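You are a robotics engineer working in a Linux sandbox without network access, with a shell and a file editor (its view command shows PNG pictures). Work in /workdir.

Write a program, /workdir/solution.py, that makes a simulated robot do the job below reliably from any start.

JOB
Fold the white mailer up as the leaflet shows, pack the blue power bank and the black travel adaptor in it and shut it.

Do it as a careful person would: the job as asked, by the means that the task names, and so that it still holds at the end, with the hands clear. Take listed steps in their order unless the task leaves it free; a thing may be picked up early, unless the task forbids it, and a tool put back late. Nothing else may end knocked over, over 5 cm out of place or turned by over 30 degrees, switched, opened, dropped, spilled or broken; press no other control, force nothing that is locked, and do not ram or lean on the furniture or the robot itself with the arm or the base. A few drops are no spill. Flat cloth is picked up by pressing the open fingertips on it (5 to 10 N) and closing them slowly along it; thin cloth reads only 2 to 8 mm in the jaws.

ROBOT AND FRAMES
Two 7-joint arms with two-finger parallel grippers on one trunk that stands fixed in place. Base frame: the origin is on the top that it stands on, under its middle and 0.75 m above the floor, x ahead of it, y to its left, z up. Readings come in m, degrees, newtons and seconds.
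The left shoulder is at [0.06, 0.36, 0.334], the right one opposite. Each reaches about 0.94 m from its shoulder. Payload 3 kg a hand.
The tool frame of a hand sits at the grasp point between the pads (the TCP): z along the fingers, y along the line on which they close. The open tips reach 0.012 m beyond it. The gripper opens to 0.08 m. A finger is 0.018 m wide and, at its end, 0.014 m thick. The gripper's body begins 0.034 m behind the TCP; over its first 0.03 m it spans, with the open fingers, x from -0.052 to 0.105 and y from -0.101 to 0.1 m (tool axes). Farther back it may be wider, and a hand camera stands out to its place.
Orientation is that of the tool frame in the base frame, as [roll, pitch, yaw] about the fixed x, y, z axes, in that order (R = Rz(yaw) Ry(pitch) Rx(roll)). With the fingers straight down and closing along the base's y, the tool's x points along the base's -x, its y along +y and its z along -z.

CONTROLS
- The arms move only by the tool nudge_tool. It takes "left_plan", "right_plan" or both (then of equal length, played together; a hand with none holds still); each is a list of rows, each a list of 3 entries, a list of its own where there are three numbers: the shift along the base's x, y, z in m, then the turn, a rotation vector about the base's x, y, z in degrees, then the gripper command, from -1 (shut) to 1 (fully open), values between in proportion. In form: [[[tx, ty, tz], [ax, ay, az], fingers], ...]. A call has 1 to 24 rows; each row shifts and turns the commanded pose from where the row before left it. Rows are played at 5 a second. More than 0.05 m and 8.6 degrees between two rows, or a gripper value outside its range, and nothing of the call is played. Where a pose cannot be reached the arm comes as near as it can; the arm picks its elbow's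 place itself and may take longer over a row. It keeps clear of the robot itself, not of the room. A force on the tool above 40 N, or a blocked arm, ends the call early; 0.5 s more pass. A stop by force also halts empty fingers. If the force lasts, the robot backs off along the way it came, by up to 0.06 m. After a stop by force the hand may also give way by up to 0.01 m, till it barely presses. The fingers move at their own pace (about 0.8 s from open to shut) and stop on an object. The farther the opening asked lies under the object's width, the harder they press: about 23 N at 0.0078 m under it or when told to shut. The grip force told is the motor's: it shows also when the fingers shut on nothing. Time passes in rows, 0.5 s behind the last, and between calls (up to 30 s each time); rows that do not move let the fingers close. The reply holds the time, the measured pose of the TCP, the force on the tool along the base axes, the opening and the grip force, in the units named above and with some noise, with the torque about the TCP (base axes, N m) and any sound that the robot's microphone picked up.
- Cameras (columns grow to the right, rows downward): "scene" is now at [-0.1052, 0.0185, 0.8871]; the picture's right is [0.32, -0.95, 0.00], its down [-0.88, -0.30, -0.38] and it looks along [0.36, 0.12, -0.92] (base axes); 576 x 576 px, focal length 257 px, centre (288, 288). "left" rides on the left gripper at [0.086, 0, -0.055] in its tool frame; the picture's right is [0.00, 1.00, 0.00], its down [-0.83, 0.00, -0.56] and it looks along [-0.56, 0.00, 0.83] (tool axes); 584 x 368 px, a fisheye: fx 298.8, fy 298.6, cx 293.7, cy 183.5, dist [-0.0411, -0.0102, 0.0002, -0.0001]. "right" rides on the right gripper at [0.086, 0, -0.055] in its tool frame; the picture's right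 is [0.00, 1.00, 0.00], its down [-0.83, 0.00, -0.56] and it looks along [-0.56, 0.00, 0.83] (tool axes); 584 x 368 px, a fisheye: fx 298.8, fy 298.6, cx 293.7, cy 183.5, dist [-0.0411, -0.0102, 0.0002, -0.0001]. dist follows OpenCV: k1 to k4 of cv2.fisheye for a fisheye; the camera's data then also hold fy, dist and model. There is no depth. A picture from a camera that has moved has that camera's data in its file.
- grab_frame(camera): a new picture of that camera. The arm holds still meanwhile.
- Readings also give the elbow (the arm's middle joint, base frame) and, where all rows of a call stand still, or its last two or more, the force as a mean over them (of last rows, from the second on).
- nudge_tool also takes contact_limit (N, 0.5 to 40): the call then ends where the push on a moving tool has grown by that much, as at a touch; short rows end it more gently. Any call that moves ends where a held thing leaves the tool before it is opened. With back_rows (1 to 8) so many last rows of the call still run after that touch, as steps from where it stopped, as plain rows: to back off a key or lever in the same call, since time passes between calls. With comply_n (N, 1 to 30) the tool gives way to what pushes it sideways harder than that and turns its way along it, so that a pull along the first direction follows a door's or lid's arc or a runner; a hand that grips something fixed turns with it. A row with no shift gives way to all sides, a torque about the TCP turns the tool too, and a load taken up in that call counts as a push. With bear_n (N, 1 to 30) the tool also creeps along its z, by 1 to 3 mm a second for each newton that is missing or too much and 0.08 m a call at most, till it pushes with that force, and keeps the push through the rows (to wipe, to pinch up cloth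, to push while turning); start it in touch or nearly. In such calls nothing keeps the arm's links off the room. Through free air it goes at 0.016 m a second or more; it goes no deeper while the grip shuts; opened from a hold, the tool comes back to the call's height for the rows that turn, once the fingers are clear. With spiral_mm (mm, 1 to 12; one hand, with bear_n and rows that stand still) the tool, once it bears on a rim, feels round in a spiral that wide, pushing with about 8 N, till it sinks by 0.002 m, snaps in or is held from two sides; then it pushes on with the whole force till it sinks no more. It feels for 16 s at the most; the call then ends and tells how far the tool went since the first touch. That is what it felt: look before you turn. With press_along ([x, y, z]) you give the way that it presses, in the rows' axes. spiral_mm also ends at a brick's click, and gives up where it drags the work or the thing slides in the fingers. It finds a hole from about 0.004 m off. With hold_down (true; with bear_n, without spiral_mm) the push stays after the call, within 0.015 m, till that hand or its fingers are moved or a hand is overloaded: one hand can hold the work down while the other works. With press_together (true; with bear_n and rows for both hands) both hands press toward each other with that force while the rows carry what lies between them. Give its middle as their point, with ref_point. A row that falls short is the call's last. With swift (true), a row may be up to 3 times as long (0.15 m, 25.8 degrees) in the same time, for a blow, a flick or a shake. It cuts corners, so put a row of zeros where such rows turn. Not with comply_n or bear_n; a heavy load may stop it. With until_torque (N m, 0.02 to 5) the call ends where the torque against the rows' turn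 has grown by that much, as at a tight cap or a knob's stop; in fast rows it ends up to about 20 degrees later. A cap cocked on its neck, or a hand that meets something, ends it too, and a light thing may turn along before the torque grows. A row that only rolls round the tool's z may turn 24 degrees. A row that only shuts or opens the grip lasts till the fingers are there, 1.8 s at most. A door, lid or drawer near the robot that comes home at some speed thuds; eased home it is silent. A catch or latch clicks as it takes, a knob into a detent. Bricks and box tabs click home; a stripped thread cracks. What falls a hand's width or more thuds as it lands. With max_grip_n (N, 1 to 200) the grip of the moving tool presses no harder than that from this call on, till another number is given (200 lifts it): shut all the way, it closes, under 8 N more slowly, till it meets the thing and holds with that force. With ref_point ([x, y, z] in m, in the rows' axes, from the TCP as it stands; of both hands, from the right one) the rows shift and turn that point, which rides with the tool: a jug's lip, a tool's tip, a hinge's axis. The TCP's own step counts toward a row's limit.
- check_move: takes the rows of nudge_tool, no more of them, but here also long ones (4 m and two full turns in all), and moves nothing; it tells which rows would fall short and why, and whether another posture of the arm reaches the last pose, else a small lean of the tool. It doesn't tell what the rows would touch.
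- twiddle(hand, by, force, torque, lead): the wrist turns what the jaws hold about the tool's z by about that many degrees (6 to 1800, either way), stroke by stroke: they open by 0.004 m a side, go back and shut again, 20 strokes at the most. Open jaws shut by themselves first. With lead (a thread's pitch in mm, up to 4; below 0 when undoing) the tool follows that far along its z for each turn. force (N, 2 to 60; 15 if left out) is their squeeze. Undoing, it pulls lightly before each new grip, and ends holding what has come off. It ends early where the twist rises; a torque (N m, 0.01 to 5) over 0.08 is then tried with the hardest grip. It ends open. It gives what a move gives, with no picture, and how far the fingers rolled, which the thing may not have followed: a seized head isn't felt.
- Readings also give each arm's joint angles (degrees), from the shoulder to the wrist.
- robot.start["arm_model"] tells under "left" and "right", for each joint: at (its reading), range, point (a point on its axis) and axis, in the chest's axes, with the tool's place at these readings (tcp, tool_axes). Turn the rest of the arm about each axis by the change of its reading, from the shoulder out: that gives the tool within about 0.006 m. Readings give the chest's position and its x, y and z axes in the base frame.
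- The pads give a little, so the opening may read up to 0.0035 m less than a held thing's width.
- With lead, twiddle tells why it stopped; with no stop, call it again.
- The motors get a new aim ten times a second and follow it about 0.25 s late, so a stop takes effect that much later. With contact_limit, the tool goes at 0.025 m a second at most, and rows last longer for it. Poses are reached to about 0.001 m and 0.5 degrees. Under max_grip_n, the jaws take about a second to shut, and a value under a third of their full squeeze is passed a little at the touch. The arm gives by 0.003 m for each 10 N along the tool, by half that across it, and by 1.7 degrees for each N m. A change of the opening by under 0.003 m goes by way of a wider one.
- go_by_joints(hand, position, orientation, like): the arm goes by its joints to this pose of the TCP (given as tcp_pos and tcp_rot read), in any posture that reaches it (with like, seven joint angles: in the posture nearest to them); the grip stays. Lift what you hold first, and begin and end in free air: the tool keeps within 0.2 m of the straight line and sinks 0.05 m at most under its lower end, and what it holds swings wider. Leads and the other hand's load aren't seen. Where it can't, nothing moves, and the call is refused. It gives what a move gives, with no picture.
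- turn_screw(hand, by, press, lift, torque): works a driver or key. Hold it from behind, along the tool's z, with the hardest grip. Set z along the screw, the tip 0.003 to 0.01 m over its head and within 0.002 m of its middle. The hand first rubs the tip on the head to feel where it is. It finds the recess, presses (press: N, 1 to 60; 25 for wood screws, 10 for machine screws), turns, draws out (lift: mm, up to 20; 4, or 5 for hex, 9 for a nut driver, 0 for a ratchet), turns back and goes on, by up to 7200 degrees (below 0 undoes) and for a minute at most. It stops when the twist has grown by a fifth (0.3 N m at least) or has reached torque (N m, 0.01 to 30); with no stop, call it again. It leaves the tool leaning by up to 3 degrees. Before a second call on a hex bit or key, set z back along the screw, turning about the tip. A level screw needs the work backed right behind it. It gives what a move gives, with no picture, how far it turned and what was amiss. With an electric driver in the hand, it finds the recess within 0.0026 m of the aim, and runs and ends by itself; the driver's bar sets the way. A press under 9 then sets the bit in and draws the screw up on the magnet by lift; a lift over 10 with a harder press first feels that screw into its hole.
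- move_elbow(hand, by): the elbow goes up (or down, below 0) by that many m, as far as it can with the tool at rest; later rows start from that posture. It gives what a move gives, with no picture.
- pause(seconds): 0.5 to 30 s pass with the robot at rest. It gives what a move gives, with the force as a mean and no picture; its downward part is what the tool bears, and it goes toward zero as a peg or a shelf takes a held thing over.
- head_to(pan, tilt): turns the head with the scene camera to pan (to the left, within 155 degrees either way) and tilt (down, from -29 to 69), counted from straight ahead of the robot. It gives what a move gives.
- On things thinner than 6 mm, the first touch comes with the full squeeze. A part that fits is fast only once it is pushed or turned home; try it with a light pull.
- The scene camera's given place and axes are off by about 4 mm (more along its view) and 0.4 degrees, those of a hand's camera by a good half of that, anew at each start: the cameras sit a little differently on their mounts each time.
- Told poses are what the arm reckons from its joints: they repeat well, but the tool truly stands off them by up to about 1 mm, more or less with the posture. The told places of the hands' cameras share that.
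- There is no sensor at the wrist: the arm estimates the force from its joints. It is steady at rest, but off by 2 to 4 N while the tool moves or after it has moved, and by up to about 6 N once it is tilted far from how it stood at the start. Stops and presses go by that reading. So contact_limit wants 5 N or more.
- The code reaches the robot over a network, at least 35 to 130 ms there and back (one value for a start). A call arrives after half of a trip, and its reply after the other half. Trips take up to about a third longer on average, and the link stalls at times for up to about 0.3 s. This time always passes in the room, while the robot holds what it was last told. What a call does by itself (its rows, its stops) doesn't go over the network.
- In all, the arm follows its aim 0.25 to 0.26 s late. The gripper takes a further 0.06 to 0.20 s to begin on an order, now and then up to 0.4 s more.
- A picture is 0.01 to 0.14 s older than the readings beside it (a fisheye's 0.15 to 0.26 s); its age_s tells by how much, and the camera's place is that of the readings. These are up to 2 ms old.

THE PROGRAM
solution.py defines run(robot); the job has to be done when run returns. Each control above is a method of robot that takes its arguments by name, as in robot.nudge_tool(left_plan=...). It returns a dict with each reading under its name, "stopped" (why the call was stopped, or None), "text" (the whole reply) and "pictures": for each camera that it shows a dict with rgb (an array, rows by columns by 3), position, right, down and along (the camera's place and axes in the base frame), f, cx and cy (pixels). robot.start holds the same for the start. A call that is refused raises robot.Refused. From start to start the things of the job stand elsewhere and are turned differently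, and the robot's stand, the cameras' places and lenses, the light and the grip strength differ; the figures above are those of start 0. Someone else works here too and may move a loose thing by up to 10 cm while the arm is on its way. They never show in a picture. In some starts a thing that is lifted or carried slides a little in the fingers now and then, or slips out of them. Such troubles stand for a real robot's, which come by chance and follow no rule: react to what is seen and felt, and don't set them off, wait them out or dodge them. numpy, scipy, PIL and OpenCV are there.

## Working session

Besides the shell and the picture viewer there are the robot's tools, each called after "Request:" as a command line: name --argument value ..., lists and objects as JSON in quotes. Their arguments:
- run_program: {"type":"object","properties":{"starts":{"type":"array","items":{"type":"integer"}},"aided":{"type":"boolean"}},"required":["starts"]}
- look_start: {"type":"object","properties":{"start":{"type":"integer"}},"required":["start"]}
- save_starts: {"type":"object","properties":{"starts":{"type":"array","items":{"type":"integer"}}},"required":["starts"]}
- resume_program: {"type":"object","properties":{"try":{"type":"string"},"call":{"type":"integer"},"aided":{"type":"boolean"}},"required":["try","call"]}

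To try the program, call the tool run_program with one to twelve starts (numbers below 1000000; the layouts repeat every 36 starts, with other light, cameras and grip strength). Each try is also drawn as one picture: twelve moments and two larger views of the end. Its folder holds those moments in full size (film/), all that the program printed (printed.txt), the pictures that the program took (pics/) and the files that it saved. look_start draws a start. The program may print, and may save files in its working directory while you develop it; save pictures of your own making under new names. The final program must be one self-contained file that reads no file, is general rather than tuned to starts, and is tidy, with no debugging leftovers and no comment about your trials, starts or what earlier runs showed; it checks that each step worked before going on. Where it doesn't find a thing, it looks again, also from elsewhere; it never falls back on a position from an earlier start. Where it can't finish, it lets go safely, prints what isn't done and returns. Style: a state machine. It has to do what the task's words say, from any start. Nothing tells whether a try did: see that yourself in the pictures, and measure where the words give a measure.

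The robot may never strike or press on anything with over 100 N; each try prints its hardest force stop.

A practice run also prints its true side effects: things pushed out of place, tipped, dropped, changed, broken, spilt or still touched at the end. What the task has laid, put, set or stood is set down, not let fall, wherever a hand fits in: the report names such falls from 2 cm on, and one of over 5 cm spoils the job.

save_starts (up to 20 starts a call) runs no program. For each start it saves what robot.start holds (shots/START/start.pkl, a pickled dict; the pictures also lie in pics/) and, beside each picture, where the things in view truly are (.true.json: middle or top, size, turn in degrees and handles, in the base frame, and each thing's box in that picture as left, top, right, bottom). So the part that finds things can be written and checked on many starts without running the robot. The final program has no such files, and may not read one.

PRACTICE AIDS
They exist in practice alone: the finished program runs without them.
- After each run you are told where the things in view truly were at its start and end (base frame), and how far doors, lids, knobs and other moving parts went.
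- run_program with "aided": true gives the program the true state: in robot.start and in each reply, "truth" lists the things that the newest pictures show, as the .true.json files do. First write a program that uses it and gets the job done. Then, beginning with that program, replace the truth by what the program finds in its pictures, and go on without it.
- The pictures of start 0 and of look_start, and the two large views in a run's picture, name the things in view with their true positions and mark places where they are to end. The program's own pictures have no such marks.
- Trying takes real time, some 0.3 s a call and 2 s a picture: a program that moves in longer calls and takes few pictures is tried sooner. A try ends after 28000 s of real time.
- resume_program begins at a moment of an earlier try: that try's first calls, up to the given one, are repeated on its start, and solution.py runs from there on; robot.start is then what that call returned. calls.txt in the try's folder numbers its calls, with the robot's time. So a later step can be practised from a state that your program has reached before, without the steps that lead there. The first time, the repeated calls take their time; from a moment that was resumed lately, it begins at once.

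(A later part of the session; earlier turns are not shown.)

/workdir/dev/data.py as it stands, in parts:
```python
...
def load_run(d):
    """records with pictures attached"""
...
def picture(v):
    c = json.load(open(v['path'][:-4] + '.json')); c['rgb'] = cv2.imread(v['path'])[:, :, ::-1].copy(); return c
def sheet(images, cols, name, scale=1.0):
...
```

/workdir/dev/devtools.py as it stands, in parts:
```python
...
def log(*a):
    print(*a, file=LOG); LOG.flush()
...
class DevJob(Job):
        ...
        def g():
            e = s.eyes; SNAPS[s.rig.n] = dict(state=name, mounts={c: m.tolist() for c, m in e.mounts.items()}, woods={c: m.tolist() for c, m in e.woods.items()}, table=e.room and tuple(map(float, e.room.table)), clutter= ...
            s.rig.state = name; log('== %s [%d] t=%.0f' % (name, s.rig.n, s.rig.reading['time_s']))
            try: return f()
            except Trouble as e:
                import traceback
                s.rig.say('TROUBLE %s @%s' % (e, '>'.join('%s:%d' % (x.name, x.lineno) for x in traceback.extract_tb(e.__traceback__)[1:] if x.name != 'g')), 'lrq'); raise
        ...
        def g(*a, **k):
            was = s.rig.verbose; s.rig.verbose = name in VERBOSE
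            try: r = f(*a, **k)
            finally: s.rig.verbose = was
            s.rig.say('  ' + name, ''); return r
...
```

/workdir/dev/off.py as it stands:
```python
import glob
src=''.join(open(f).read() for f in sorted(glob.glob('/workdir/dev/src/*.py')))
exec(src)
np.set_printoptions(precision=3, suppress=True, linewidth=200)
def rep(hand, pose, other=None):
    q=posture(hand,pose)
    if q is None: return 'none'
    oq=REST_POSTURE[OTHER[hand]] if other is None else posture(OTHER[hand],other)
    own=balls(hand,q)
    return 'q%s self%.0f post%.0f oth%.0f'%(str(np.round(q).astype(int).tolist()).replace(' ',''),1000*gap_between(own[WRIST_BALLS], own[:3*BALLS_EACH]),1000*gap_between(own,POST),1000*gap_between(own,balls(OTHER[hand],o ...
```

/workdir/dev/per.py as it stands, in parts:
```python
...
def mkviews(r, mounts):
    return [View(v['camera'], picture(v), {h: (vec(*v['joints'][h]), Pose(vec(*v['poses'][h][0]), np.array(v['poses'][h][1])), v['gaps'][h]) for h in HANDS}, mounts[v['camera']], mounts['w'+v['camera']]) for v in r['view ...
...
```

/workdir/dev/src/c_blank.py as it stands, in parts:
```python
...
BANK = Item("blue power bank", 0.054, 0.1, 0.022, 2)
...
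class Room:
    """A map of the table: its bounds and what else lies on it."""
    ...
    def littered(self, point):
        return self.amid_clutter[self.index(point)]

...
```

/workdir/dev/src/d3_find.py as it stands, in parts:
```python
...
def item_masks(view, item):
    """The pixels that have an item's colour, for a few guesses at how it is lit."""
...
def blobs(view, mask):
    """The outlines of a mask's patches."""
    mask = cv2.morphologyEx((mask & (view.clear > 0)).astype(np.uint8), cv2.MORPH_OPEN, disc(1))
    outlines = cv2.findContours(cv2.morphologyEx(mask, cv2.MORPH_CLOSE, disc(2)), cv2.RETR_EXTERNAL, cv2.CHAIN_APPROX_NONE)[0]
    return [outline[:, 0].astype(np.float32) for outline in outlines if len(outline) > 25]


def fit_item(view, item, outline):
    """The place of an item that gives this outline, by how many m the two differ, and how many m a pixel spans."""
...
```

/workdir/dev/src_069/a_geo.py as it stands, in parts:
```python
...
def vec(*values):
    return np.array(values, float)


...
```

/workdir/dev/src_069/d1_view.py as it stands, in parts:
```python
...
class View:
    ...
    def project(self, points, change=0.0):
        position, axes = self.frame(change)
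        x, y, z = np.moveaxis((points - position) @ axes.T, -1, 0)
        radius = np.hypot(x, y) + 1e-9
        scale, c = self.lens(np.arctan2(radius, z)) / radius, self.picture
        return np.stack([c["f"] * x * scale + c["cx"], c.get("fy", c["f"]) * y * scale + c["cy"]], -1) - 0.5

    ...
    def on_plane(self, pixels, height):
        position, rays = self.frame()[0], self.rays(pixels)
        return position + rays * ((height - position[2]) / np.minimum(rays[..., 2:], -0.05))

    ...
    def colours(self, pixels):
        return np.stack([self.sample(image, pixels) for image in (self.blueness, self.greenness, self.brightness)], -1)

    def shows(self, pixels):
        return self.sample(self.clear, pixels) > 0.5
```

```bash
cd /workdir; g(){ awk '/== right_side/{p=1} p' runs/077_start$1/log.txt | sed -E 's/L=-?[0-9]+ //; s/[lr]w=[0-9]+//g; s/T=[0-9]+ //; s/ +\. t=[0-9]+//' | cut -c1-230; }; echo 89; g 89 | grep -v '^\[[0-9]*\] |' | head -30; echo 80; g 80 | grep -v '^\[[0-9]*\] |'| head -50; echo; head -24 runs/077_start83/log.txt | cut -c1-200
```

```text
89
== right_side [420] t=782
[432]   gather_ears t=799 | box 297,72,-87 B=90 F=90 lbe=85 lfe=84  rbe=88 rfe=85 
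[436] SHAPE2 0.92 err 0.0,-0.2,0.1  t=802 | box 297,72,-87 B=90 F=90 lbe=85 lfe=84  rbe=88 rfe=85 
   [440] nudge_tool stopped in row 11 (right hand): the force on the tool changed by as much as was asked; the commanded pose now  
[447]   lift_side t=830 | box 297,75,-87 B=90 F=90 lbe=88 lfe=88  rbe=88 rfe=85 rt=10
[451] SHAPE2 0.92 err 0.1,0.4,-0.2 rfe-6 ro-30 t=832 | box 297,75,-87 B=90 F=90 lbe=88 lfe=88  rbe=88 rfe=85 ro=51 rt=10 
[460]   roll_side t=852 | box 297,75,-87 B=90 F=90 lbe=88 lfe=88  rbe=90 rfe=90 ri=9 ro=90 rt=98 
   [464] nudge_tool stopped in row 3 (right hand): the held thing left the tool; the commanded pose is now the measured one 
   [490] nudge_tool stopped in row 2 (right hand): the force on the tool passed its limit at 40 N (the readings are from after the 
[500]   squeeze_side t=908 | box 297,71,-87 tilt(2, 0.005) B=90 F=90 lbe=82 lfe=84 lo=2  rbe=88 ri=58 rt=56 
== right_side [501] t=910
[508] SHAPE3 0.90 err 0.3,0.2,-0.1 rfe-5 t=917 | box 297,71,-87 B=70 F=80 lbe=78 lfe=81  rbe=88 rfe=85 ri=57 ro=50 rt=55 
[520]   gather_ears t=934 | box 305,71,-87 tilt(10, 0.01) B=66 F=79 lbe=74 lfe=75  rbe=88 rfe=85 ri=57
[524] SHAPE2 0.64 err 8.1,2.4,0.6 B+27 L-5 lfe+5 rfe-5 PERR t=938 | box 305,71,-87 tilt(11, 0.01) B=66 F=78 lbe=74 lfe=75  rbe=88 rfe=85 ri=57 ro=50 rt=55 
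[532]   catch_side t=950 | box 318,109,-84 B=69 F=78 lbe=74 lfe=73 rbe=118 rfe=100 ri=60 ro=69 rt=50 
   [533] nudge_tool stopped in row 2 (right hand): the force on the tool passed its limit at 48 N (the readings are from after the 
   [535] nudge_tool stopped in row 9 (right hand): the force on the tool passed its limit at 42 N (the readings are from after the 
   [537] nudge_tool stopped in row 18 (right hand): the force on the tool passed its limit at 43 N (the readings are from after th 
[538] TROUBLE a move was stopped or fell short @right_side:2255>fold_right_side:2028>fold_side:2024>squeeze_side:1976>must:2330>must:285 t=960 | l [294,163,69] F[2,-1,0] g0 q[37,2,3,172,-2,7,-28] | r [323,14,90] F[0,0,1] g51 q[94,
   [543] nudge_tool  heard: thud, thud
== right_side [543] t=967
[550] SHAPE3 0.12 err -350.9,-97.6,-6.4 F+10 B+31 lfe+7 rfe-5 PERR t=974 | box 664,171,-80 tilt(164, -0.656) B=62 F=65 lbe=74 lfe=73  rbe=88 rfe=85 ri=60 ro=49 rt=52 
[557] SHAPE3 0.10 err -350.9,-97.6,-6.4 F+10 B+31 lfe+7 rfe-5 PERR t=982 | box 664,171,-80 tilt(164, -0.656) B=62 F=65 lbe=74 lfe=73  rbe=88 rfe=85 ri=60 ro=49 rt=52 
[564] SHAPE3 0.12 err -350.9,-97.6,-6.4 F+10 B+31 lfe+7 rfe-5 PERR t=991 | box 664,171,-80 tilt(164, -0.656) B=62 F=65 lbe=74 lfe=73  rbe=88 rfe=85 ri=60 ro=49 rt=52 
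[564] TROUBLE the mailer is not to be made out @right_side:2250>look:1312 t=991 | l [365,234,360] F[1,-2,0] g80 q[22,-41,0,152,0,69,-38] | r [299,-86,360] F[1,0,0] g80 q[47,-34,1,147,1,67,-12] | box 664,171,-80 tilt(164, -0.656) B
== right_side [564] t=991
[571] SHAPE3 0.12 err -350.9,-97.6,-6.4 F+10 B+31 lfe+7 rfe-5 PERR t=998 | box 664,171,-80 tilt(164, -0.656) B=62 F=65 lbe=74 lfe=73  rbe=88 rfe=85 ri=60 ro=49 rt=52 
[578] SHAPE3 0.10 err -350.9,-97.6,-6.4 F+10 B+31 lfe+7 rfe-5 PERR t=1006 | box 664,171,-80 tilt(164, -0.656) B=62 F=65 lbe=74 lfe=73  rbe=88 rfe=85 ri=60 ro=49 rt=52 
[585] SHAPE3 0.11 err -350.9,-97.6,-6.4 F+10 B+31 lfe+7 rfe-5 PERR t=1015 | box 664,171,-80 tilt(164, -0.656) B=62 F=65 lbe=74 lfe=73  rbe=88 rfe=85 ri=60 ro=49 rt=52 
[585] TROUBLE the mailer is not to be made out @right_side:2250>look:1312 t=1015 | l [365,234,360] F[-1,0,0] g80 q[22,-41,0,152,0,69,-38] | r [300,-86,360] F[0,0,1] g80 q[48,-34,1,147,0,67,-12] | box 664,171,-80 tilt(164, -0.656) 
80
== right_side [491] t=914
[503]   gather_ears t=931 | box 295,74,-89 B=90 F=90 lbe=88 lfe=85  rbe=87 rfe=86 
[507] SHAPE2 0.86 err -0.5,-1.3,-0.2  t=936 | box 295,74,-89 B=90 F=90 lbe=88 lfe=85  rbe=87 rfe=86 
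   [509] nudge_tool stopped in row 6 (right hand): the force on the tool passed its limit at 40 N (the readings are from after the 
   [513] nudge_tool stopped in row 12 (right hand): the force on the tool changed by as much as was asked; the commanded pose now  
[520]   lift_side t=968 | box 297,77,-89 B=92 F=79 lbe=89 lfe=80  rbe=88 rfe=86 rt=8 
[524] SHAPE2 0.80 err -0.8,-1.8,-0.1 F+6 T+5 rbe-5 ro-30 t=970 | box 297,77,-89 B=92 F=79 lbe=89 lfe=80  rbe=88 rfe=86 ro=52 rt=8 
   [531] nudge_tool stopped in row 15 (right hand): the force on the tool passed its limit at 43 N (the readings are from after th 
   [533] nudge_tool stopped in row 5 (right hand): the force on the tool passed its limit at 40 N (the readings are from after the 
   [536] nudge_tool stopped in row 1 (right hand): the force on the tool passed its limit at 42 N (the readings are from after the 
   [538] nudge_tool stopped in row 2 (right hand): the force on the tool passed its limit at 44 N (the readings are from after the 
   [540] nudge_tool stopped in row 4 (right hand): the force on the tool passed its limit at 42 N (the readings are from after the 
[541] TROUBLE a move was stopped or fell short @right_side:2255>fold_right_side:2028>fold_side:2023>roll_side:1951>must:2330>must:285 t=1002 | l [294,165,70] F[0,-2,8] g0 q[36,1,3,172,-2,6,-31] | r [302,3,88] F[0,-1,6] g55 q[20,13
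== right_side [546] t=1009
[553] SHAPE3 0.82 err -0.7,-1.6,-0.1  t=1016 | box 298,78,-90 B=69 F=79 lbe=88 lfe=80  rbe=87 rfe=86 ri=12 ro=50 rt=40 
[565]   gather_ears t=1033 | box 303,75,-87 B=89 F=90 lbe=85 lfe=81  rbe=87 rfe=87 ro=49
[569] SHAPE2 0.79 err 0.7,2.8,-1.3 T+6 lo-7 ro+5 t=1036 | box 303,75,-87 B=89 F=90 lbe=86 lfe=81  rbe=87 rfe=87 ri=12 ro=49 rt=40 
[578]   roll_side t=1057 | box 303,75,-88 B=89 F=90 lbe=85 lfe=81  rbe=90 rfe=90 ri=23 ro=90 rt=86 
   [580] nudge_tool stopped in row 3 (right hand): the held thing left the tool; the commanded pose is now the measured one 
   [587] nudge_tool stopped in row 4 (right hand): the held thing left the tool; the commanded pose is now the measured one 
[617]   squeeze_side t=1114 | box 306,77,-89 B=91 F=82 lbe=84 lfe=80  rfe=89 ri=82 ro=89 rt=72 
== right_side [618] t=1116
[625] SHAPE3 0.85 err -0.5,-1.6,-0.1  t=1123 | box 306,77,-89 B=69 F=79 lbe=83 lfe=80  rbe=85 rfe=86 ri=59 ro=52 rt=50 
[637]   gather_ears t=1140 | box 315,78,-89 B=69 F=79 lbe=80 lfe=80  rbe=85 rfe=86 ri=59
[641] SHAPE2 0.79 err -2.0,-3.5,-0.2 B+18 L-8 t=1144 | box 315,78,-89 B=69 F=79 lbe=80 lfe=80  rbe=85 rfe=86 ri=59 ro=51 rt=50 
[649]   catch_side t=1157 | box 318,114,-92 B=68 F=79 lbe=80 lfe=80 rbe=112 rfe=88 ri=62 ro=66 rt=48 
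   [650] nudge_tool stopped in row 2 (right hand): the force on the tool passed its limit at 46 N (the readings are from after the 
   [652] nudge_tool stopped in row 8 (right hand): the force on the tool passed its limit at 43 N (the readings are from after the 
   [654] nudge_tool stopped in row 14 (right hand): the force on the tool passed its limit at 40 N (the readings are from after th 
[655] TROUBLE a move was stopped or fell short @right_side:2255>fold_right_side:2028>fold_side:2024>squeeze_side:1976>must:2330>must:285 t=1166 | l [304,168,68] F[-1,-1,1] g0 q[36,2,2,171,-1,7,-31] | r [320,14,94] F[-1,-1,0] g49 q
== right_side [660] t=1172
[667] SHAPE3 0.82 err -0.8,-3.9,0.1 rfe+7 t=1180 | box 317,112,-92 B=67 F=79 lbe=80 lfe=80  rbe=87 rfe=81 ri=66 ro=49 rt=46 
[675]   take_front t=1192 | box 317,111,-92 B=65 F=89 lbe=80 lfe=80 rbe=87 rfe=86 ri=66 ro=48 rt=47
[678]   drop_front t=1197 | box 292,77,-90 B=64 F=79 lbe=80 lfe=80 rbe=87 rfe=86 ri=66 ro=48 rt=47 
== right_side [678] t=1197
[685] SHAPE3 0.86 err -0.2,-1.7,0.1  t=1203 | box 292,77,-90 B=64 F=79 lbe=80 lfe=80  rbe=87 rfe=86 ri=66 ro=48 rt=47 
[697]   gather_ears t=1221 | box 303,76,-89 B=69 F=79 lbe=77 lfe=79  rbe=87 rfe=86 ri=66
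[701] SHAPE2 0.82 err -0.6,-0.9,-1.2 B+19 L-9 ro+5 t=1224 | box 303,76,-89 B=69 F=79 lbe=77 lfe=79  rbe=87 rfe=86 ri=66 ro=48 rt=47 
   [709] nudge_tool stopped in row 6 (right hand): the force on the tool passed its limit at 44 N (the readings are from after the 
   [710] nudge_tool stopped in row 10 (right hand): the force on the tool passed its limit at 43 N (the readings are from after th 
   [712] nudge_tool stopped in row 16 (right hand): the force on the tool passed its limit at 41 N (the readings are from after th 
[713] TROUBLE a move was stopped or fell short @right_side:2255>fold_right_side:2028>fold_side:2021>catch_side:1971>must:2330>must:285 t=1246 | l [294,167,68] F[0,-1,1] g0 q[36,2,3,172,-2,6,-31] | r [308,4,92] F[-2,0,7] g50 q[106,
== right_side [718] t=1253
[725] SHAPE3 0.87 err -0.3,-2.3,0.1  t=1260 | box 305,112,-92 B=67 F=79 lbe=77 lfe=79  rbe=85 rfe=86 ri=66 ro=50 rt=46 
[733]   take_front t=1272 | box 305,111,-92 B=65 F=90 lbe=77 lfe=79 rbe=85 rfe=86 ri=66 ro=49 rt=47
[736]   drop_front t=1277 | box 292,76,-90 B=64 F=79 lbe=77 lfe=79 rbe=85 rfe=86 ri=66 ro=49 rt=47 
== right_side [736] t=1277
[743] SHAPE3 0.86 err -0.6,-1.9,0.2  t=1283 | box 292,76,-90 B=64 F=79 lbe=77 lfe=79  rbe=85 rfe=86 ri=66 ro=49 rt=47 
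[755]   gather_ears t=1302 | box 292,76,-90 B=64 F=79 lbe=73 lfe=79  rbe=85 rfe=86 ri=66
[759] SHAPE2 0.82 err 0.6,-4.0,-0.8 B+28 L-12 PERR t=1305 | box 292,76,-90 B=64 F=79 lbe=73 lfe=79  rbe=85 rfe=86 ri=66 ro=49 rt=47 

== survey [0] t=0
[15] blank t=22 0.240,0.335,78.9 err -0.0,0.4,0.1
  table [-0.445  0.395 -0.475  1.075]
  item blue  None None 
  item black 0.161,0.671,158 err 1.1,0.2,-1.0 
== clear [15] t=22
  item blue  None None 
  item blue  None None 
  item blue  None None 
  item blue  None None 
  item blue  None None 
  item blue  None None 
[57] TROUBLE the blue power bank is not to be seen @clear:2177>item:1244 t=73 | l [361,550,300] F[-2,0,-1] g80 q[-32,-32,-1,155,-1,57,-2] | r [360,-550,300] F[-1,2,1] g80 q[-32,-33,-1,155,0,57,-2] | b
== clear [57] t=73
  item blue  None None 
  item blue  None None 
  item blue  0.258,-0.106,96 err 0.0,-1.0,0.5 
  item blue  None None 
[83] TROUBLE the blue power bank is not where it was @clear:2178>put_aside:1487>take:1473>pick:1438>item_near:1253 t=104 | l [258,-106,94] F[0,1,-1] g80 q[66,18,0,136,0,26,-106] | r [420,-360,260] F[-
== clear [86] t=108
  item blue  None None 
  item blue  None None 
  item blue  None None 
  item blue  None None 
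```

```bash
cd /workdir; g(){ awk -v a=$2 -v b=$3 '{ if (match($0,/\[[0-9]+\]/)) n=substr($0,RSTART+1,RLENGTH-2)+0; if (n>=a && n<=b) print }' runs/077_start$1/log.txt | sed -E 's/L=-?[0-9]+ //; s/[lr]w=[0-9]+//g; s/T=[0-9]+ //; s/ +\. t=[0-9]+//; s/\| r \[420,-360,260\][^|]*//; s/r[fb]e=[0-9]+ //g' | cut -c1-170; }; echo 89; g 89 420 433; g 89 508 532; echo 80; g 80 486 524;  g 80 625 637;
```

```text
89
[420] SHAPE3 0.88 err 0.6,0.3,-0.1  t=782 | box 291,75,-90 B=68 F=79 lbe=88 lfe=85  
== right_side [420] t=782
[425] | l [296,167,94] F[0,0,1] g44 | box 291,75,-90 B=68 F=79 lbe=88 lfe=85  
[426] | l [296,166,86] F[-1,0,10] g43 | box 291,75,-90 tilt(1, 0.002) B=69 F=79 lbe=88 lfe=85  
[427] | l [295,166,84] F[-2,-2,11] g36 | box 297,72,-87 B=73 F=79 lbe=86 lfe=84  
[428] | l [294,166,82] F[2,0,11] g27 | box 297,72,-87 B=78 F=79 lbe=84 lfe=84  
[429] | l [295,166,80] F[0,1,13] g18 | box 297,72,-87 B=81 F=81 lbe=84 lfe=86  
[430] | l [295,166,77] F[0,0,15] g11 | box 297,72,-87 B=84 F=85 lbe=83 lfe=86  
[431] | l [295,166,74] F[-1,2,14] g3 | box 297,72,-87 B=87 F=88 lbe=84 lfe=85  
[432] | l [294,166,73] F[-1,1,14] g0 | box 297,72,-87 B=90 F=90 lbe=85 lfe=84  
[432]   gather_ears t=799 | box 297,72,-87 B=90 F=90 lbe=85 lfe=84  
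[508] SHAPE3 0.90 err 0.3,0.2,-0.1 rfe-5 t=917 | box 297,71,-87 B=70 F=80 lbe=78 lfe=81  ri=57 ro=50 rt=55 
[513] | l [296,164,94] F[2,-2,-2] g44 | box 297,71,-87 B=70 F=80 lbe=78 lfe=81  ri=57
[514] | l [297,163,86] F[-1,-1,8] g44 | box 297,71,-87 B=70 F=80 lbe=78 lfe=81  ri=57
[515] | l [296,163,83] F[-2,-1,7] g35 | box 297,71,-87 B=74 F=79 lbe=77 lfe=80  ri=57
[516] | l [294,163,80] F[-2,0,5] g28 | box 298,71,-87 B=79 F=79 lbe=75 lfe=80  ri=57
[517] | l [294,164,76] F[-2,0,2] g20 | box 302,71,-86 B=86 F=79 lbe=74 lfe=79  ri=57
[518] | l [294,163,73] F[1,0,2] g12 | box 304,71,-87 B=87 F=79 lbe=74 lfe=79  ri=57
[519] | l [294,163,70] F[1,1,0] g7 | box 305,71,-87 tilt(9, 0.008) B=67 F=79 lbe=74 lfe=76  ri=57
[520] | l [294,164,69] F[1,1,-2] g0 | box 305,71,-87 tilt(10, 0.01) B=66 F=79 lbe=74 lfe=75  ri=57
[520]   gather_ears t=934 | box 305,71,-87 tilt(10, 0.01) B=66 F=79 lbe=74 lfe=75  ri=57
[524] SHAPE2 0.64 err 8.1,2.4,0.6 B+27 L-5 lfe+5 rfe-5 PERR t=938 | box 305,71,-87 tilt(11, 0.01) B=66 F=78 lbe=74 lfe=75  ri=57 ro=50 rt=55 
[526] | l [294,164,69] F[0,0,-1] g0 | r [326,-70,101] F[0,2,-2] g70 | box 305,71,-87 tilt(12, 0.011) B=66 F=78 lbe=74 lfe=73 ri=57 ro=50 rt=55 
[527] | l [294,164,69] F[-1,0,-1] g0 | r [324,-47,71] F[-6,1,25] g73 | box 315,75,-83 B=66 F=78 lbe=74 lfe=73 ri=56 ro=58 rt=55 
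[528] | l [294,164,69] F[0,0,-1] g0 | r [324,-38,73] F[0,-1,1] g70 | box 316,77,-83 B=67 F=78 lbe=74 lfe=73 ri=56 ro=62 rt=55 
[529] | l [294,164,69] F[0,0,-1] g0 | r [324,-31,78] F[-1,2,-1] g63 | box 316,79,-84 tilt(1, 0.002) B=67 F=78 lbe=74 lfe=73 ri=56 ro=57 rt=55 
[530] | l [294,164,69] F[0,0,-1] g0 | r [324,-24,82] F[0,1,-1] g56 | box 314,87,-85 tilt(4, 0.004) B=67 F=78 lbe=74 lfe=73 ri=57 ro=58 rt=54 
[531] | l [294,163,69] F[1,0,-1] g0 | r [323,-16,84] F[0,2,0] g48 | box 313,97,-85 tilt(6, 0.006) B=67 F=78 lbe=74 lfe=73 ri=57 ro=60 rt=53 
[532] | l [294,163,69] F[0,-2,-1] g0 | r [322,9,90] F[-6,6,32] g50 | box 318,109,-84 B=69 F=78 lbe=74 lfe=73 ri=60 ro=69 rt=50 
[532]   catch_side t=950 | box 318,109,-84 B=69 F=78 lbe=74 lfe=73 ri=60 ro=69 rt=50 
80
[491] SHAPE3 0.85 err -0.2,-1.4,0.1  t=914 | box 291,75,-91 B=68 F=79 lbe=88 lfe=84  
== right_side [491] t=914
[496] | l [295,166,94] F[1,0,1] g44 | box 291,75,-91 B=68 F=79 lbe=88 lfe=84  
[497] | l [296,165,86] F[-2,-1,12] g44 | box 291,75,-90 B=69 F=79 lbe=89 lfe=84  
[498] | l [295,165,84] F[-3,0,12] g36 | box 293,74,-89 B=73 F=79 lbe=87 lfe=84  
[499] | l [294,165,83] F[0,0,14] g27 | box 295,74,-89 B=78 F=79 lbe=86 lfe=85  
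[500] | l [295,165,80] F[-1,-1,16] g19 | box 295,74,-89 B=81 F=82 lbe=86 lfe=87  
[501] | l [295,165,78] F[-1,0,18] g11 | box 295,74,-89 B=84 F=85 lbe=86 lfe=86  
[502] | l [294,165,75] F[-2,0,20] g5 | box 295,74,-89 B=87 F=88 lbe=87 lfe=86  
[503] | l [294,165,73] F[-1,0,15] g0 | box 295,74,-89 B=90 F=90 lbe=88 lfe=85  
[503]   gather_ears t=931 | box 295,74,-89 B=90 F=90 lbe=88 lfe=85  
[507] SHAPE2 0.86 err -0.5,-1.3,-0.2  t=936 | box 295,74,-89 B=90 F=90 lbe=88 lfe=85  
[508] | l [294,165,73] F[-1,-1,14] g0 | r [299,-189,16] F[1,0,0] g0 | box 295,74,-89 B=90 F=90 lbe=88 lfe=85  rfe=86
   [509] nudge_tool stopped in row 6 (right hand): the force on the tool passed its limit at 40 N (the readings are from after the 
[511] | l [295,165,73] F[-2,-1,16] g0 | r [300,-188,12] F[-4,-2,10] g0 | box 295,74,-89 B=90 F=91 lbe=87 lfe=84  rfe=86
[512] | l [295,165,73] F[-2,-1,16] g0 | r [300,-188,12] F[-1,0,1] g0 | box 295,74,-89 B=90 F=91 lbe=87 lfe=84  rfe=86
   [513] nudge_tool stopped in row 12 (right hand): the force on the tool changed by as much as was asked; the commanded pose now  
[515] | l [294,165,71] F[2,0,15] g0 | r [299,-178,13] F[1,-4,1] g0 | box 297,76,-89 B=92 F=85 lbe=88 lfe=80  rfe=86
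[516] | l [294,165,71] F[0,0,13] g0 | r [299,-177,26] F[2,-4,1] g0 | box 297,76,-89 B=92 F=79 lbe=88 lfe=80  ri=2 ro=3 rt=2
[517] | l [294,166,70] F[0,2,12] g0 | r [300,-175,20] F[0,-8,2] g0 | box 297,77,-89 B=92 F=79 lbe=88 lfe=80  ri=4 rt=4
[518] | l [294,166,70] F[-1,0,12] g0 | r [299,-75,143] F[0,-2,4] g0 | box 297,77,-89 B=92 F=79 lbe=88 lfe=80  ri=14 ro=52 rt=22 
[520] | l [294,166,70] F[-1,0,11] g0 | r [300,-176,193] F[0,1,-2] g0 | box 297,77,-89 B=92 F=79 lbe=89 lfe=80  rt=8 
[520]   lift_side t=968 | box 297,77,-89 B=92 F=79 lbe=89 lfe=80  rt=8 
[524] SHAPE2 0.80 err -0.8,-1.8,-0.1 F+6 T+5 rbe-5 ro-30 t=970 | box 297,77,-89 B=92 F=79 lbe=89 lfe=80  ro=52 rt=8 
[625] SHAPE3 0.85 err -0.5,-1.6,-0.1  t=1123 | box 306,77,-89 B=69 F=79 lbe=83 lfe=80  ri=59 ro=52 rt=50 
[630] | l [307,168,94] F[1,-1,2] g44 | box 306,77,-89 B=69 F=79 lbe=83 lfe=80  ri=59
[631] | l [308,168,86] F[-4,1,13] g44 | box 306,77,-89 tilt(1, 0.002) B=69 F=79 lbe=84 lfe=80  ri=59
[632] | l [306,167,83] F[-2,-1,11] g35 | box 307,77,-88 B=74 F=79 lbe=82 lfe=80  ri=59
[633] | l [305,168,80] F[-1,-1,7] g28 | box 312,78,-88 B=82 F=79 lbe=81 lfe=80  ri=59
[634] | l [305,168,76] F[-1,-1,6] g20 | box 314,78,-89 B=86 F=79 lbe=80 lfe=80  ri=59
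[635] | l [305,168,73] F[0,-1,5] g12 | box 315,78,-89 B=87 F=79 lbe=80 lfe=80  ri=59
[636] | l [304,168,69] F[0,0,2] g6 | box 315,78,-89 B=69 F=79 lbe=80 lfe=80  ri=59
[637] | l [304,168,68] F[0,0,2] g0 | box 315,78,-89 B=69 F=79 lbe=80 lfe=80  ri=59
[637]   gather_ears t=1140 | box 315,78,-89 B=69 F=79 lbe=80 lfe=80  ri=59
```

```bash
cd /workdir; python3 - <<'E'
exec(open('/workdir/dev/data.py').read())
R=load_run('/workdir/runs/077_start83')
im=[picture(v)['rgb'] for r in R if r['kind']=='room' for v in r['views']]
im+= [picture(v)['rgb'] for r in R if r['kind']=='item' and len(r['views'])==1 for v in r['views']][:1]
print(len(im))
sheet([cv2.resize(i,(584,368)) if i.shape[0]>400 and 0 else i[-476:-108] if i.shape[0]>400 else i for i in im[3:]],3,'a',0.85)
E
```

```text
10
```

View /workdir/tmp/a.png

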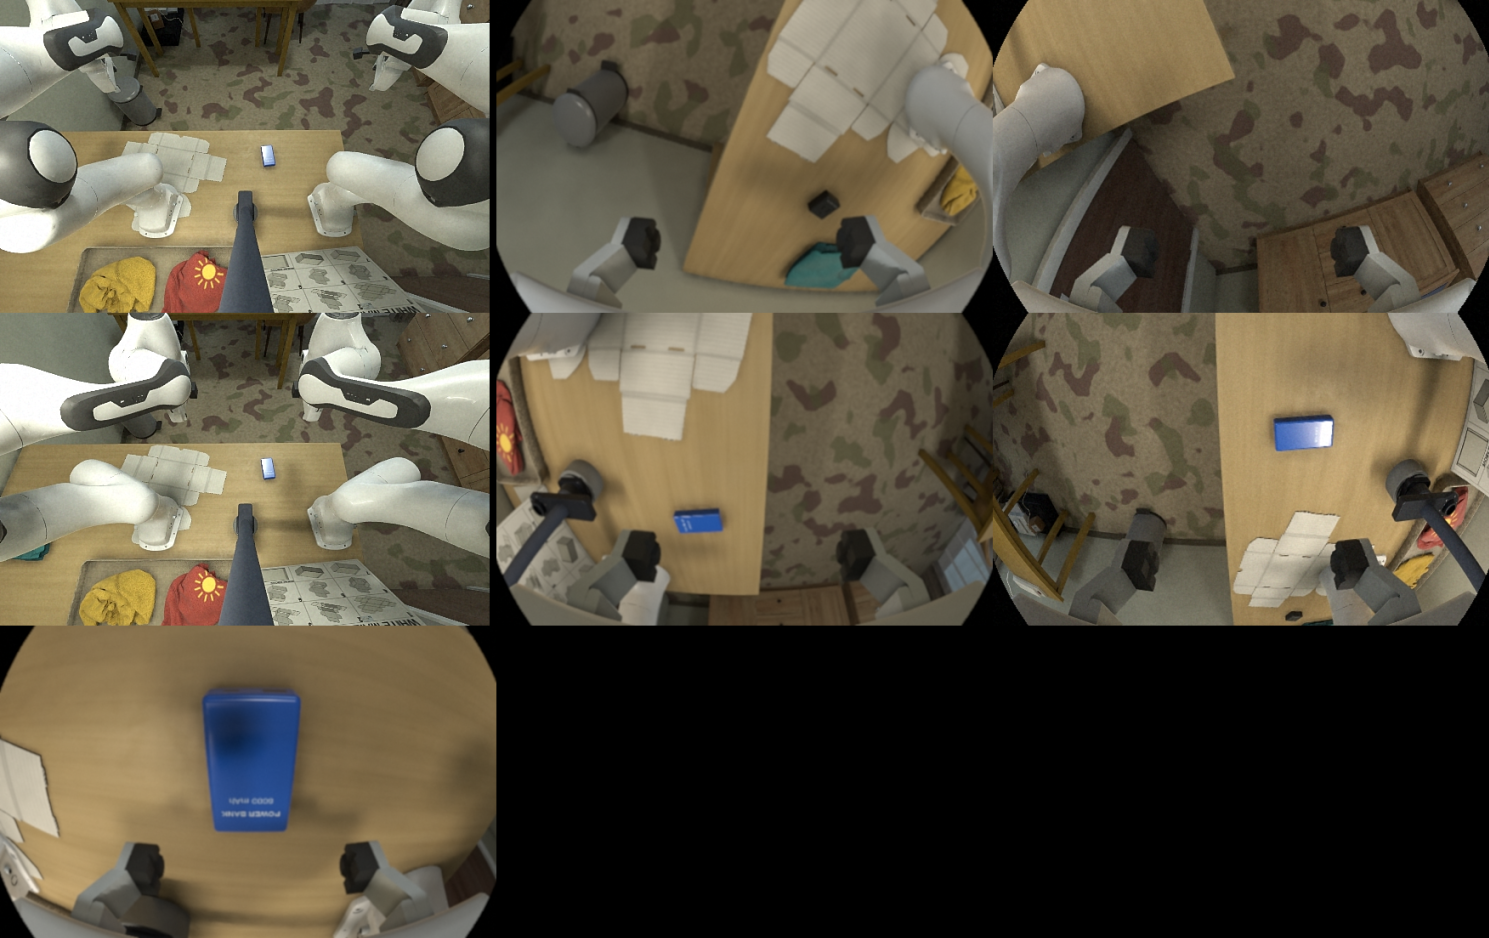

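```bash
cd /workdir; cat dev/src/d1_view.py | sed -n 1,91p; cat > tmp/b83.py <<'E'
exec(open('/workdir/dev/per.py').read())
d='/workdir/runs/077_start83'; R=load_run(d); clutter=pickle.load(open(d+'/clutter.pkl','rb'))
r0=[r for r in R if r['kind']=='item'][0]
room=Room(r0['table'],clutter); print('littered',room.littered(vec(0.258,-0.105)))
for r in [R[0]]+[r for r in R if r['kind']=='item' and len(r['views'])==1][:1]:
    V=mkviews(r,r0['mounts'])
    for v in V:
        px=v.project(vec(0.258,-0.105,0.022)[None]); 
        if not v.shows(px)[0]: continue
        o=[]
        for m in item_masks(v,BANK):
            for ol in blobs(v,m):
                top=v.on_plane(ol,BANK.height); area=cv2.contourArea(cv2.convexHull(top[:,:2].astype(np.float32)))/(BANK.width*BANK.length)
                if np.linalg.norm(top.mean(0)[:2]-(0.258,-0.105))<0.06: p,mis,pix=fit_item(v,BANK,ol); o.append('a%.2f mis%.1f lim%.1f'%(area,mis*1000,3.2+400*pix))
        print(v.camera,np.round(v.colours(px)-v.wood,2),o)
E
python3 tmp/b83.py
```

```text
# ---------------------------------------------------------------------------- pictures

FOOT_BALLS = np.array([(FOOT[hand][0] + x, FOOT[hand][1] + y, z, radius) for hand in HANDS for x, y, z, radius in (
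    (0, 0, 0.03, 0.085), (-0.06, 0.035, 0.02, 0.065), (-0.06, -0.035, 0.02, 0.065), (-0.115, 0.045, 0.01, 0.05),
    (-0.115, -0.045, 0.01, 0.05), (-0.08, 0, 0.06, 0.06))])


def finger_balls(pose, gap):
    points = np.array([(0, side * (gap / 2 + y), z) for side in (-1, 1)
                       for y, z in ((0.007, 0.005), (0.008, -0.008), (0.016, -0.02), (0.024, -0.03), (0.02, -0.042))])
    return np.c_[points @ pose.R.T + pose.p, np.full(len(points), 0.013)]


class View:
    """A picture with its camera, and a mask of the pixels that show the robot."""

    def __init__(self, camera, picture, arms, mount, wood):
        """arms gives the joints, pose and gap of each hand.

        All views of a camera share mount, the shift and turn that correct its told place, and wood, the table's colour.
        """
        self.camera, self.picture, self.mount, self.wood = camera, picture, mount, wood
        self.rgb = cv2.GaussianBlur(np.asarray(picture["rgb"], np.float32), (0, 0), 0.7) + 6
        logs = np.log(self.rgb)
        self.blueness = logs[..., 2] - logs[..., 0]
        self.greenness = logs[..., 1] - (logs[..., 0] + logs[..., 2]) / 2
        self.brightness = np.log(self.rgb.mean(2))
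        self.whiteness = self.blueness + 0.5 * logs[..., 2]
        self.size = self.blueness.shape[::-1]
        self.clear = self.clear_of_robot(arms)

    def frame(self, change=0.0):
        """The camera's place, and its axes as rows."""
        axes = np.array([self.picture[name] for name in ("right", "down", "along")])
        mount = self.mount + change
        return vec(*self.picture["position"]) + mount[:3] @ axes, about(mount[3:], 1).T @ axes

    def lens(self, angle):
        """The distance from the picture's centre, in focal lengths, of a ray at that angle to the axis."""
        if "dist" not in self.picture:
            return np.tan(np.minimum(angle, 1.4))
        angle = np.minimum(angle, 1.5)
        return angle * (1 + angle ** 2 * np.polyval(self.picture["dist"][::-1], angle ** 2))

    def project(self, points, change=0.0):
        position, axes = self.frame(change)
        x, y, z = np.moveaxis((points - position) @ axes.T, -1, 0)
        radius = np.hypot(x, y) + 1e-9
        scale, c = self.lens(np.arctan2(radius, z)) / radius, self.picture
        return np.stack([c["f"] * x * scale + c["cx"], c.get("fy", c["f"]) * y * scale + c["cy"]], -1) - 0.5

    def rays(self, pixels):
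        c = self.picture
        x, y = (pixels[..., 0] + 0.5 - c["cx"]) / c["f"], (pixels[..., 1] + 0.5 - c["cy"]) / c.get("fy", c["f"])
        radius, angles = np.hypot(x, y) + 1e-9, np.linspace(0, 1.4, 400)
        angle = np.interp(radius, self.lens(angles), angles)
        return np.stack([np.sin(angle) * x / radius, np.sin(angle) * y / radius, np.cos(angle)], -1) @ self.frame()[1]

    def on_plane(self, pixels, height):
        position, rays = self.frame()[0], self.rays(pixels)
        return position + rays * ((height - position[2]) / np.minimum(rays[..., 2:], -0.05))

    def clear_of_robot(self, arms):
        parts = [POST[POST[:, 2] < (0.7 if self.camera == "scene" else 1)], FOOT_BALLS]
        for hand, (joints, pose, gap) in arms.items():
            body = balls(hand, joints) + (0, 0, 0, 0.006)
            parts += [body[:6 * BALLS_EACH] if hand == self.camera else body, finger_balls(pose, gap)]
        parts = np.vstack(parts)
        pixels = np.moveaxis(np.indices((self.size[1] // 4, self.size[0] // 4))[::-1], 0, -1) * 4 + 1.5
        offsets = parts[:, :3] - self.frame()[0]
        limits = np.sqrt(np.maximum((offsets ** 2).sum(1) - parts[:, 3] ** 2, 1e-6))
        clear = (self.rays(pixels) @ offsets.T < limits).all(-1)
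        if self.camera != "scene":
            x, y = np.moveaxis(pixels - vec(*self.size) / 2, -1, 0)
            clear &= (np.hypot(x, y) < 280) & (y < np.interp(np.abs(x), (80, 110), (0.46, 0.37)) * self.size[1])
        clear = cv2.resize(clear.astype(np.uint8), self.size, interpolation=cv2.INTER_NEAREST)
        return cv2.erode(clear, np.ones((5, 5), np.uint8), borderValue=0).astype(np.float32)

    @staticmethod
    def sample(image, pixels):
        flat = pixels.reshape(-1, 2).astype(np.float32)
        rows = np.concatenate([flat, np.zeros((1024 - len(flat) % 1024, 2), np.float32)]).reshape(-1, 1024, 2)
        return cv2.remap(image, rows, None, cv2.INTER_LINEAR).ravel()[:len(flat)].reshape(pixels.shape[:-1])

    def colours(self, pixels):
        return np.stack([self.sample(image, pixels) for image in (self.blueness, self.greenness, self.brightness)], -1)

    def shows(self, pixels):
        return self.sample(self.clear, pixels) > 0.5
littered 1
scene [[ 0.81 -0.16  0.22]] ['a0.84 mis3.5 lim4.8']
scene [[ 0.65 -0.13  0.42]] ['a0.48 mis8.5 lim4.8']
scene [[ 0.65 -0.12  0.44]] ['a0.51 mis7.3 lim4.8']
left [[ 1.88 -0.06 -0.24]] ['a1.19 mis2.0 lim4.0', 'a1.10 mis2.7 lim4.0']
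right [[ 0.91 -0.18  0.23]] ['a0.92 mis5.6 lim3.8', 'a0.76 mis7.5 lim3.8']
left [[ 1.75 -0.11 -0.38]] ['a0.96 mis1.5 lim3.4', 'a0.92 mis1.9 lim3.4']
```

```bash
cd /workdir; cat > tmp/sq.py <<'E'
import re,glob,sys
for d in sorted(sum((glob.glob('runs/%s_start*'%k) for k in sys.argv[1:]),[])):
    L=open(d+'/log.txt').read().split('\n'); start=None
    for i,l in enumerate(L):
        if re.search(r' (roll|catch)_side t=',l): start=i; kind=l.split()[1][:5]
        if ' squeeze_side t=' in l and start:
            seg=L[start+1:i]
            if any('FORCED' in x for x in seg): continue
            hand='r' if any(re.search(r'r \[\d+,-?\d+,5[01]\]',x) for x in seg) and not any(re.search(r'l \[\d+,-?\d+,4[56]\]',x) for x in seg) else 'l'
            o=[]
            for x in seg[6:]:
                if 'click' in x: o.append('CLICK%d'%x.count('click'))
                m=re.search(hand+r' \[\d+,-?\d+,(\d+)\] F\[(.*?)\] g(\d+)',x); a=re.search(hand+r'i=(\d+)',x); b=re.search(hand+r't=(\d+)',x); t=re.search(r'tilt\(\d+, ([\d.]+)',x)
                if m and a and b and int(m.group(1))<100: o.append('g%s:%s/%d%s'%(m.group(3),b.group(1),int(a.group(1))+int(b.group(1)),'^%d'%(float(t.group(1))*1000) if t else ''))
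            print(d[-7:],hand,kind,' '.join(o)); start=None
E
python3 tmp/sq.py 072 077 | sort -k2,2 -s | cut -c1-210
```

```text
start36 l roll_ g18:84/167 g12:70/176 g9:71/180^3 g14:70/177 g10:69/179 CLICK2 g14:80/180
start38 l roll_ g19:87/166 g14:74/173 g9:79/181^3 CLICK2 g13:80/179
start40 l catch g18:83/168 g15:76/172^3 g10:77/180^3 CLICK2 g14:80/179
start41 l roll_ g16:76/171 CLICK2 g12:81/180 g10:81/180 g14:81/179
start43 l roll_ g19:85/167^2 g13:72/174^3 g10:69/178^3 g14:69/178 g10:77/180 CLICK2 g13:80/179
start45 l roll_ g22:97/163 g18:84/167 g14:73/173^2 g10:69/177^3 g15:70/177 g10:69/179 CLICK2 g14:81/180
start46 l catch g13:72/174 g10:71/180^3 g14:69/179 g9:76/181 g14:79/179 CLICK2 g10:80/180 g14:80/180
start48 l roll_ g22:98/163 g20:90/165^3 g18:83/168^3 g17:80/169^4 g17:80/169^3 g17:80/170^4 g17:77/170^6 g15:76/172^5 g15:75/173^5 g9:71/180^5 CLICK2 g14:83/179
start52 l roll_ g16:70/178 g13:70/175 g9:71/181 g14:69/178 g9:73/180 g14:78/179 g10:79/180 CLICK2 g14:80/180
start55 l roll_ g12:70/178 g9:70/180 g14:69/179 g9:70/180 g14:69/179 g9:70/180 CLICK2 g14:80/180
start57 l roll_ g20:90/165^2 g17:82/169^3 g12:72/175^3 g16:78/170^2 g16:78/170^2 g16:76/172^5 g15:74/172^5 g15:74/173^6 g10:80/181^5 CLICK2 g14:80/179^2
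start60 l roll_ g20:89/165^2 g15:75/171^3 g9:74/180^2 CLICK2 g14:80/179
start78 l roll_ g14:72/173^3 g10:69/177^3 g14:70/179 g9:70/180 CLICK2 g15:80/180
start85 l roll_ g15:73/172^3 g9:73/180^3 g14:80/180 CLICK2 g10:80/180 g15:81/180
start86 l roll_ g22:97/163 g20:88/166 g17:82/169^3 g16:79/170^4 g16:79/170^3 g16:78/170^3 g17:78/171^5 g16:76/171^5 g15:75/173^5 g9:71/180^5 CLICK2 g14:87/180
start87 l roll_ g12:70/178 g10:69/179 g14:69/179 g9:70/180 CLICK2 g14:81/180
start90 l roll_ g18:84/167 g15:77/170^3 g10:73/181^3 g14:80/179 CLICK2 g10:81/180 g14:81/179
start92 l roll_ g22:96/162 g20:88/165 g14:74/173^2 g10:77/180^2 CLICK2 g14:80/179
start94 l roll_ g22:97/163 g19:88/166^3 g15:76/171^3 g10:79/180^3 CLICK2 g14:81/180
start95 l roll_ g16:69/179 g12:70/177 g9:71/180^3 g14:70/177 g10:69/178 g14:74/173 g13:70/174 g15:73/173^5 g9:71/180^5 CLICK2 g14:84/180
start97 l roll_ g19:85/167^2 g14:73/174^2 g10:78/180^3 CLICK2 g14:80/179
start36 r roll_ g18:83/169 g14:74/172^3 g10:76/180^3 CLICK2 g14:80/179
start38 r catch g14:74/172^3 g9:70/180^2 g14:70/179 g10:69/178 g14:70/179 g9:75/180 CLICK2 g14:80/179
start40 r roll_ g19:87/166^3 g15:75/172^3 g10:72/180^3 g14:80/179 CLICK2 g10:81/181 g14:81/179
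start41 r roll_ CLICK2 g12:81/180 g10:81/180 g14:81/179
start43 r catch g12:71/175^3 g11:70/178^3 g13:70/178^3 g10:69/179^2 g14:71/175 g10:69/178 g14:70/178 g9:70/181 CLICK2 g14:81/180
start45 r roll_ g18:85/167^2 g15:76/171^3 g10:80/180^3 CLICK2 g14:80/179
start46 r roll_ g13:72/174^2 g10:70/178^3 g14:70/178 g10:69/178 g15:71/174^3 g12:70/175^4 g14:70/175^3 g10:69/179^3 g14:74/172 g14:72/173
start46 r catch g12:78/180 g10:78/180 g13:78/179 g9:79/180 CLICK2 g14:80/180
start48 r roll_ g20:88/165 g17:81/169^3 g15:75/171^3 g15:74/172^3 g14:74/173^3 g15:74/173^5 g14:73/174^5 g16:76/170^3 g12:70/174^3 g16:76/172^4 g15:75/172^4
start48 r catch g16:77/171 g14:74/172^2 g10:75/179^2 g14:78/180 g10:79/180 CLICK2 g14:80/180
start52 r roll_ g13:72/174^3 g10:69/178^3 g14:69/178 g9:69/180 g14:71/174 g12:70/176 g14:70/175^3 g9:78/180^2 CLICK2 g14:80/180
start55 r roll_ g14:74/172^3 g9:72/180^3 g14:69/178 g9:73/181 CLICK2 g14:81/179
start57 r roll_ g20:88/165^3 g16:80/170^3 g11:69/177^3 g14:73/173^3 g14:73/173^3 g15:76/172 g14:72/172 g14:73/173^5 g9:70/180^4 CLICK2 g14:83/179
start60 r roll_ g18:85/168^3 g13:72/173^3 g11:70/176^3 g14:70/176 g10:69/178 g14:70/178 g10:69/179 CLICK2 g14:81/179
start78 r roll_ g19:88/166^3 g13:71/175^2 g10:74/180^3 CLICK2 g15:80/179
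start80 r roll_ g18:84/167^3 g12:69/176 g10:69/179 g15:70/176 g12:70/176 g14:70/176 g10:69/179 g15:69/177 g9:69/180 g15:72/173^3 g13:72/174^3
start85 r roll_ g15:75/172^3 g9:74/180^3 CLICK2 g14:80/179
start86 r roll_ g25:98/161 g22:97/163 g20:89/165^3 g17:82/169^3 g16:79/170^4 g16:77/171^4 g16:77/171^4 g16:75/171^5 g15:74/172^5 g15:74/173^5 g9:71/180^5 CLICK2 g14:86/180
start87 r roll_ g17:80/169 CLICK2 g12:81/180 g10:81/180 g13:82/180
start89 r roll_ g20:89/165^3 g17:80/169^3 g13:71/174^3 g16:77/171 g16:75/171^2 g15:74/172^5 g14:72/173^5 g16:77/171^3 g14:72/173^3 g16:76/172^5 g15:75/172^5
start90 r roll_ g22:97/162 g19:87/166^3 g15:77/171^3 g10:78/180^3 CLICK2 g14:80/179^3
start92 r roll_ g18:82/168 g13:72/174^3 g10:76/180^3 CLICK2 g14:80/179^2
start94 r roll_ g18:85/167^2 g16:78/170^3 g9:71/180^3 g14:69/178 g10:69/179 g14:71/175 g11:69/176 g15:73/173^4 g11:69/177^5 CLICK2 g14:83/180
start95 r roll_ g24:99/161 g21:94/164 g18:84/167^3 g13:72/174^3 g9:74/180^3 CLICK2 g14:80/179
start97 r roll_ g19:85/167^2 g14:73/174^2 CLICK2 g10:80/180^3 g14:81/180
```

```bash
cd /workdir; ls; wc -l dev/src/*.py; cat dev/build.sh
```

```text
__pycache__
dev
pics
runs
shots
solution.py
start0
tmp
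    77 dev/src/a_geo.py
   333 dev/src/b_arm.py
   189 dev/src/c_blank.py
    91 dev/src/d1_view.py
   176 dev/src/d2_model.py
   134 dev/src/d3_find.py
   132 dev/src/d4_shape.py
   207 dev/src/e_eyes.py
   177 dev/src/f_items.py
    82 dev/src/g_slide.py
   527 dev/src/h_fold.py
   160 dev/src/i_job.py
  2285 total
#!/bin/bash
cd /workdir; cat dev/src/*.py dev/devtools.py "$@" > solution.py; python3 -m py_compile solution.py
```

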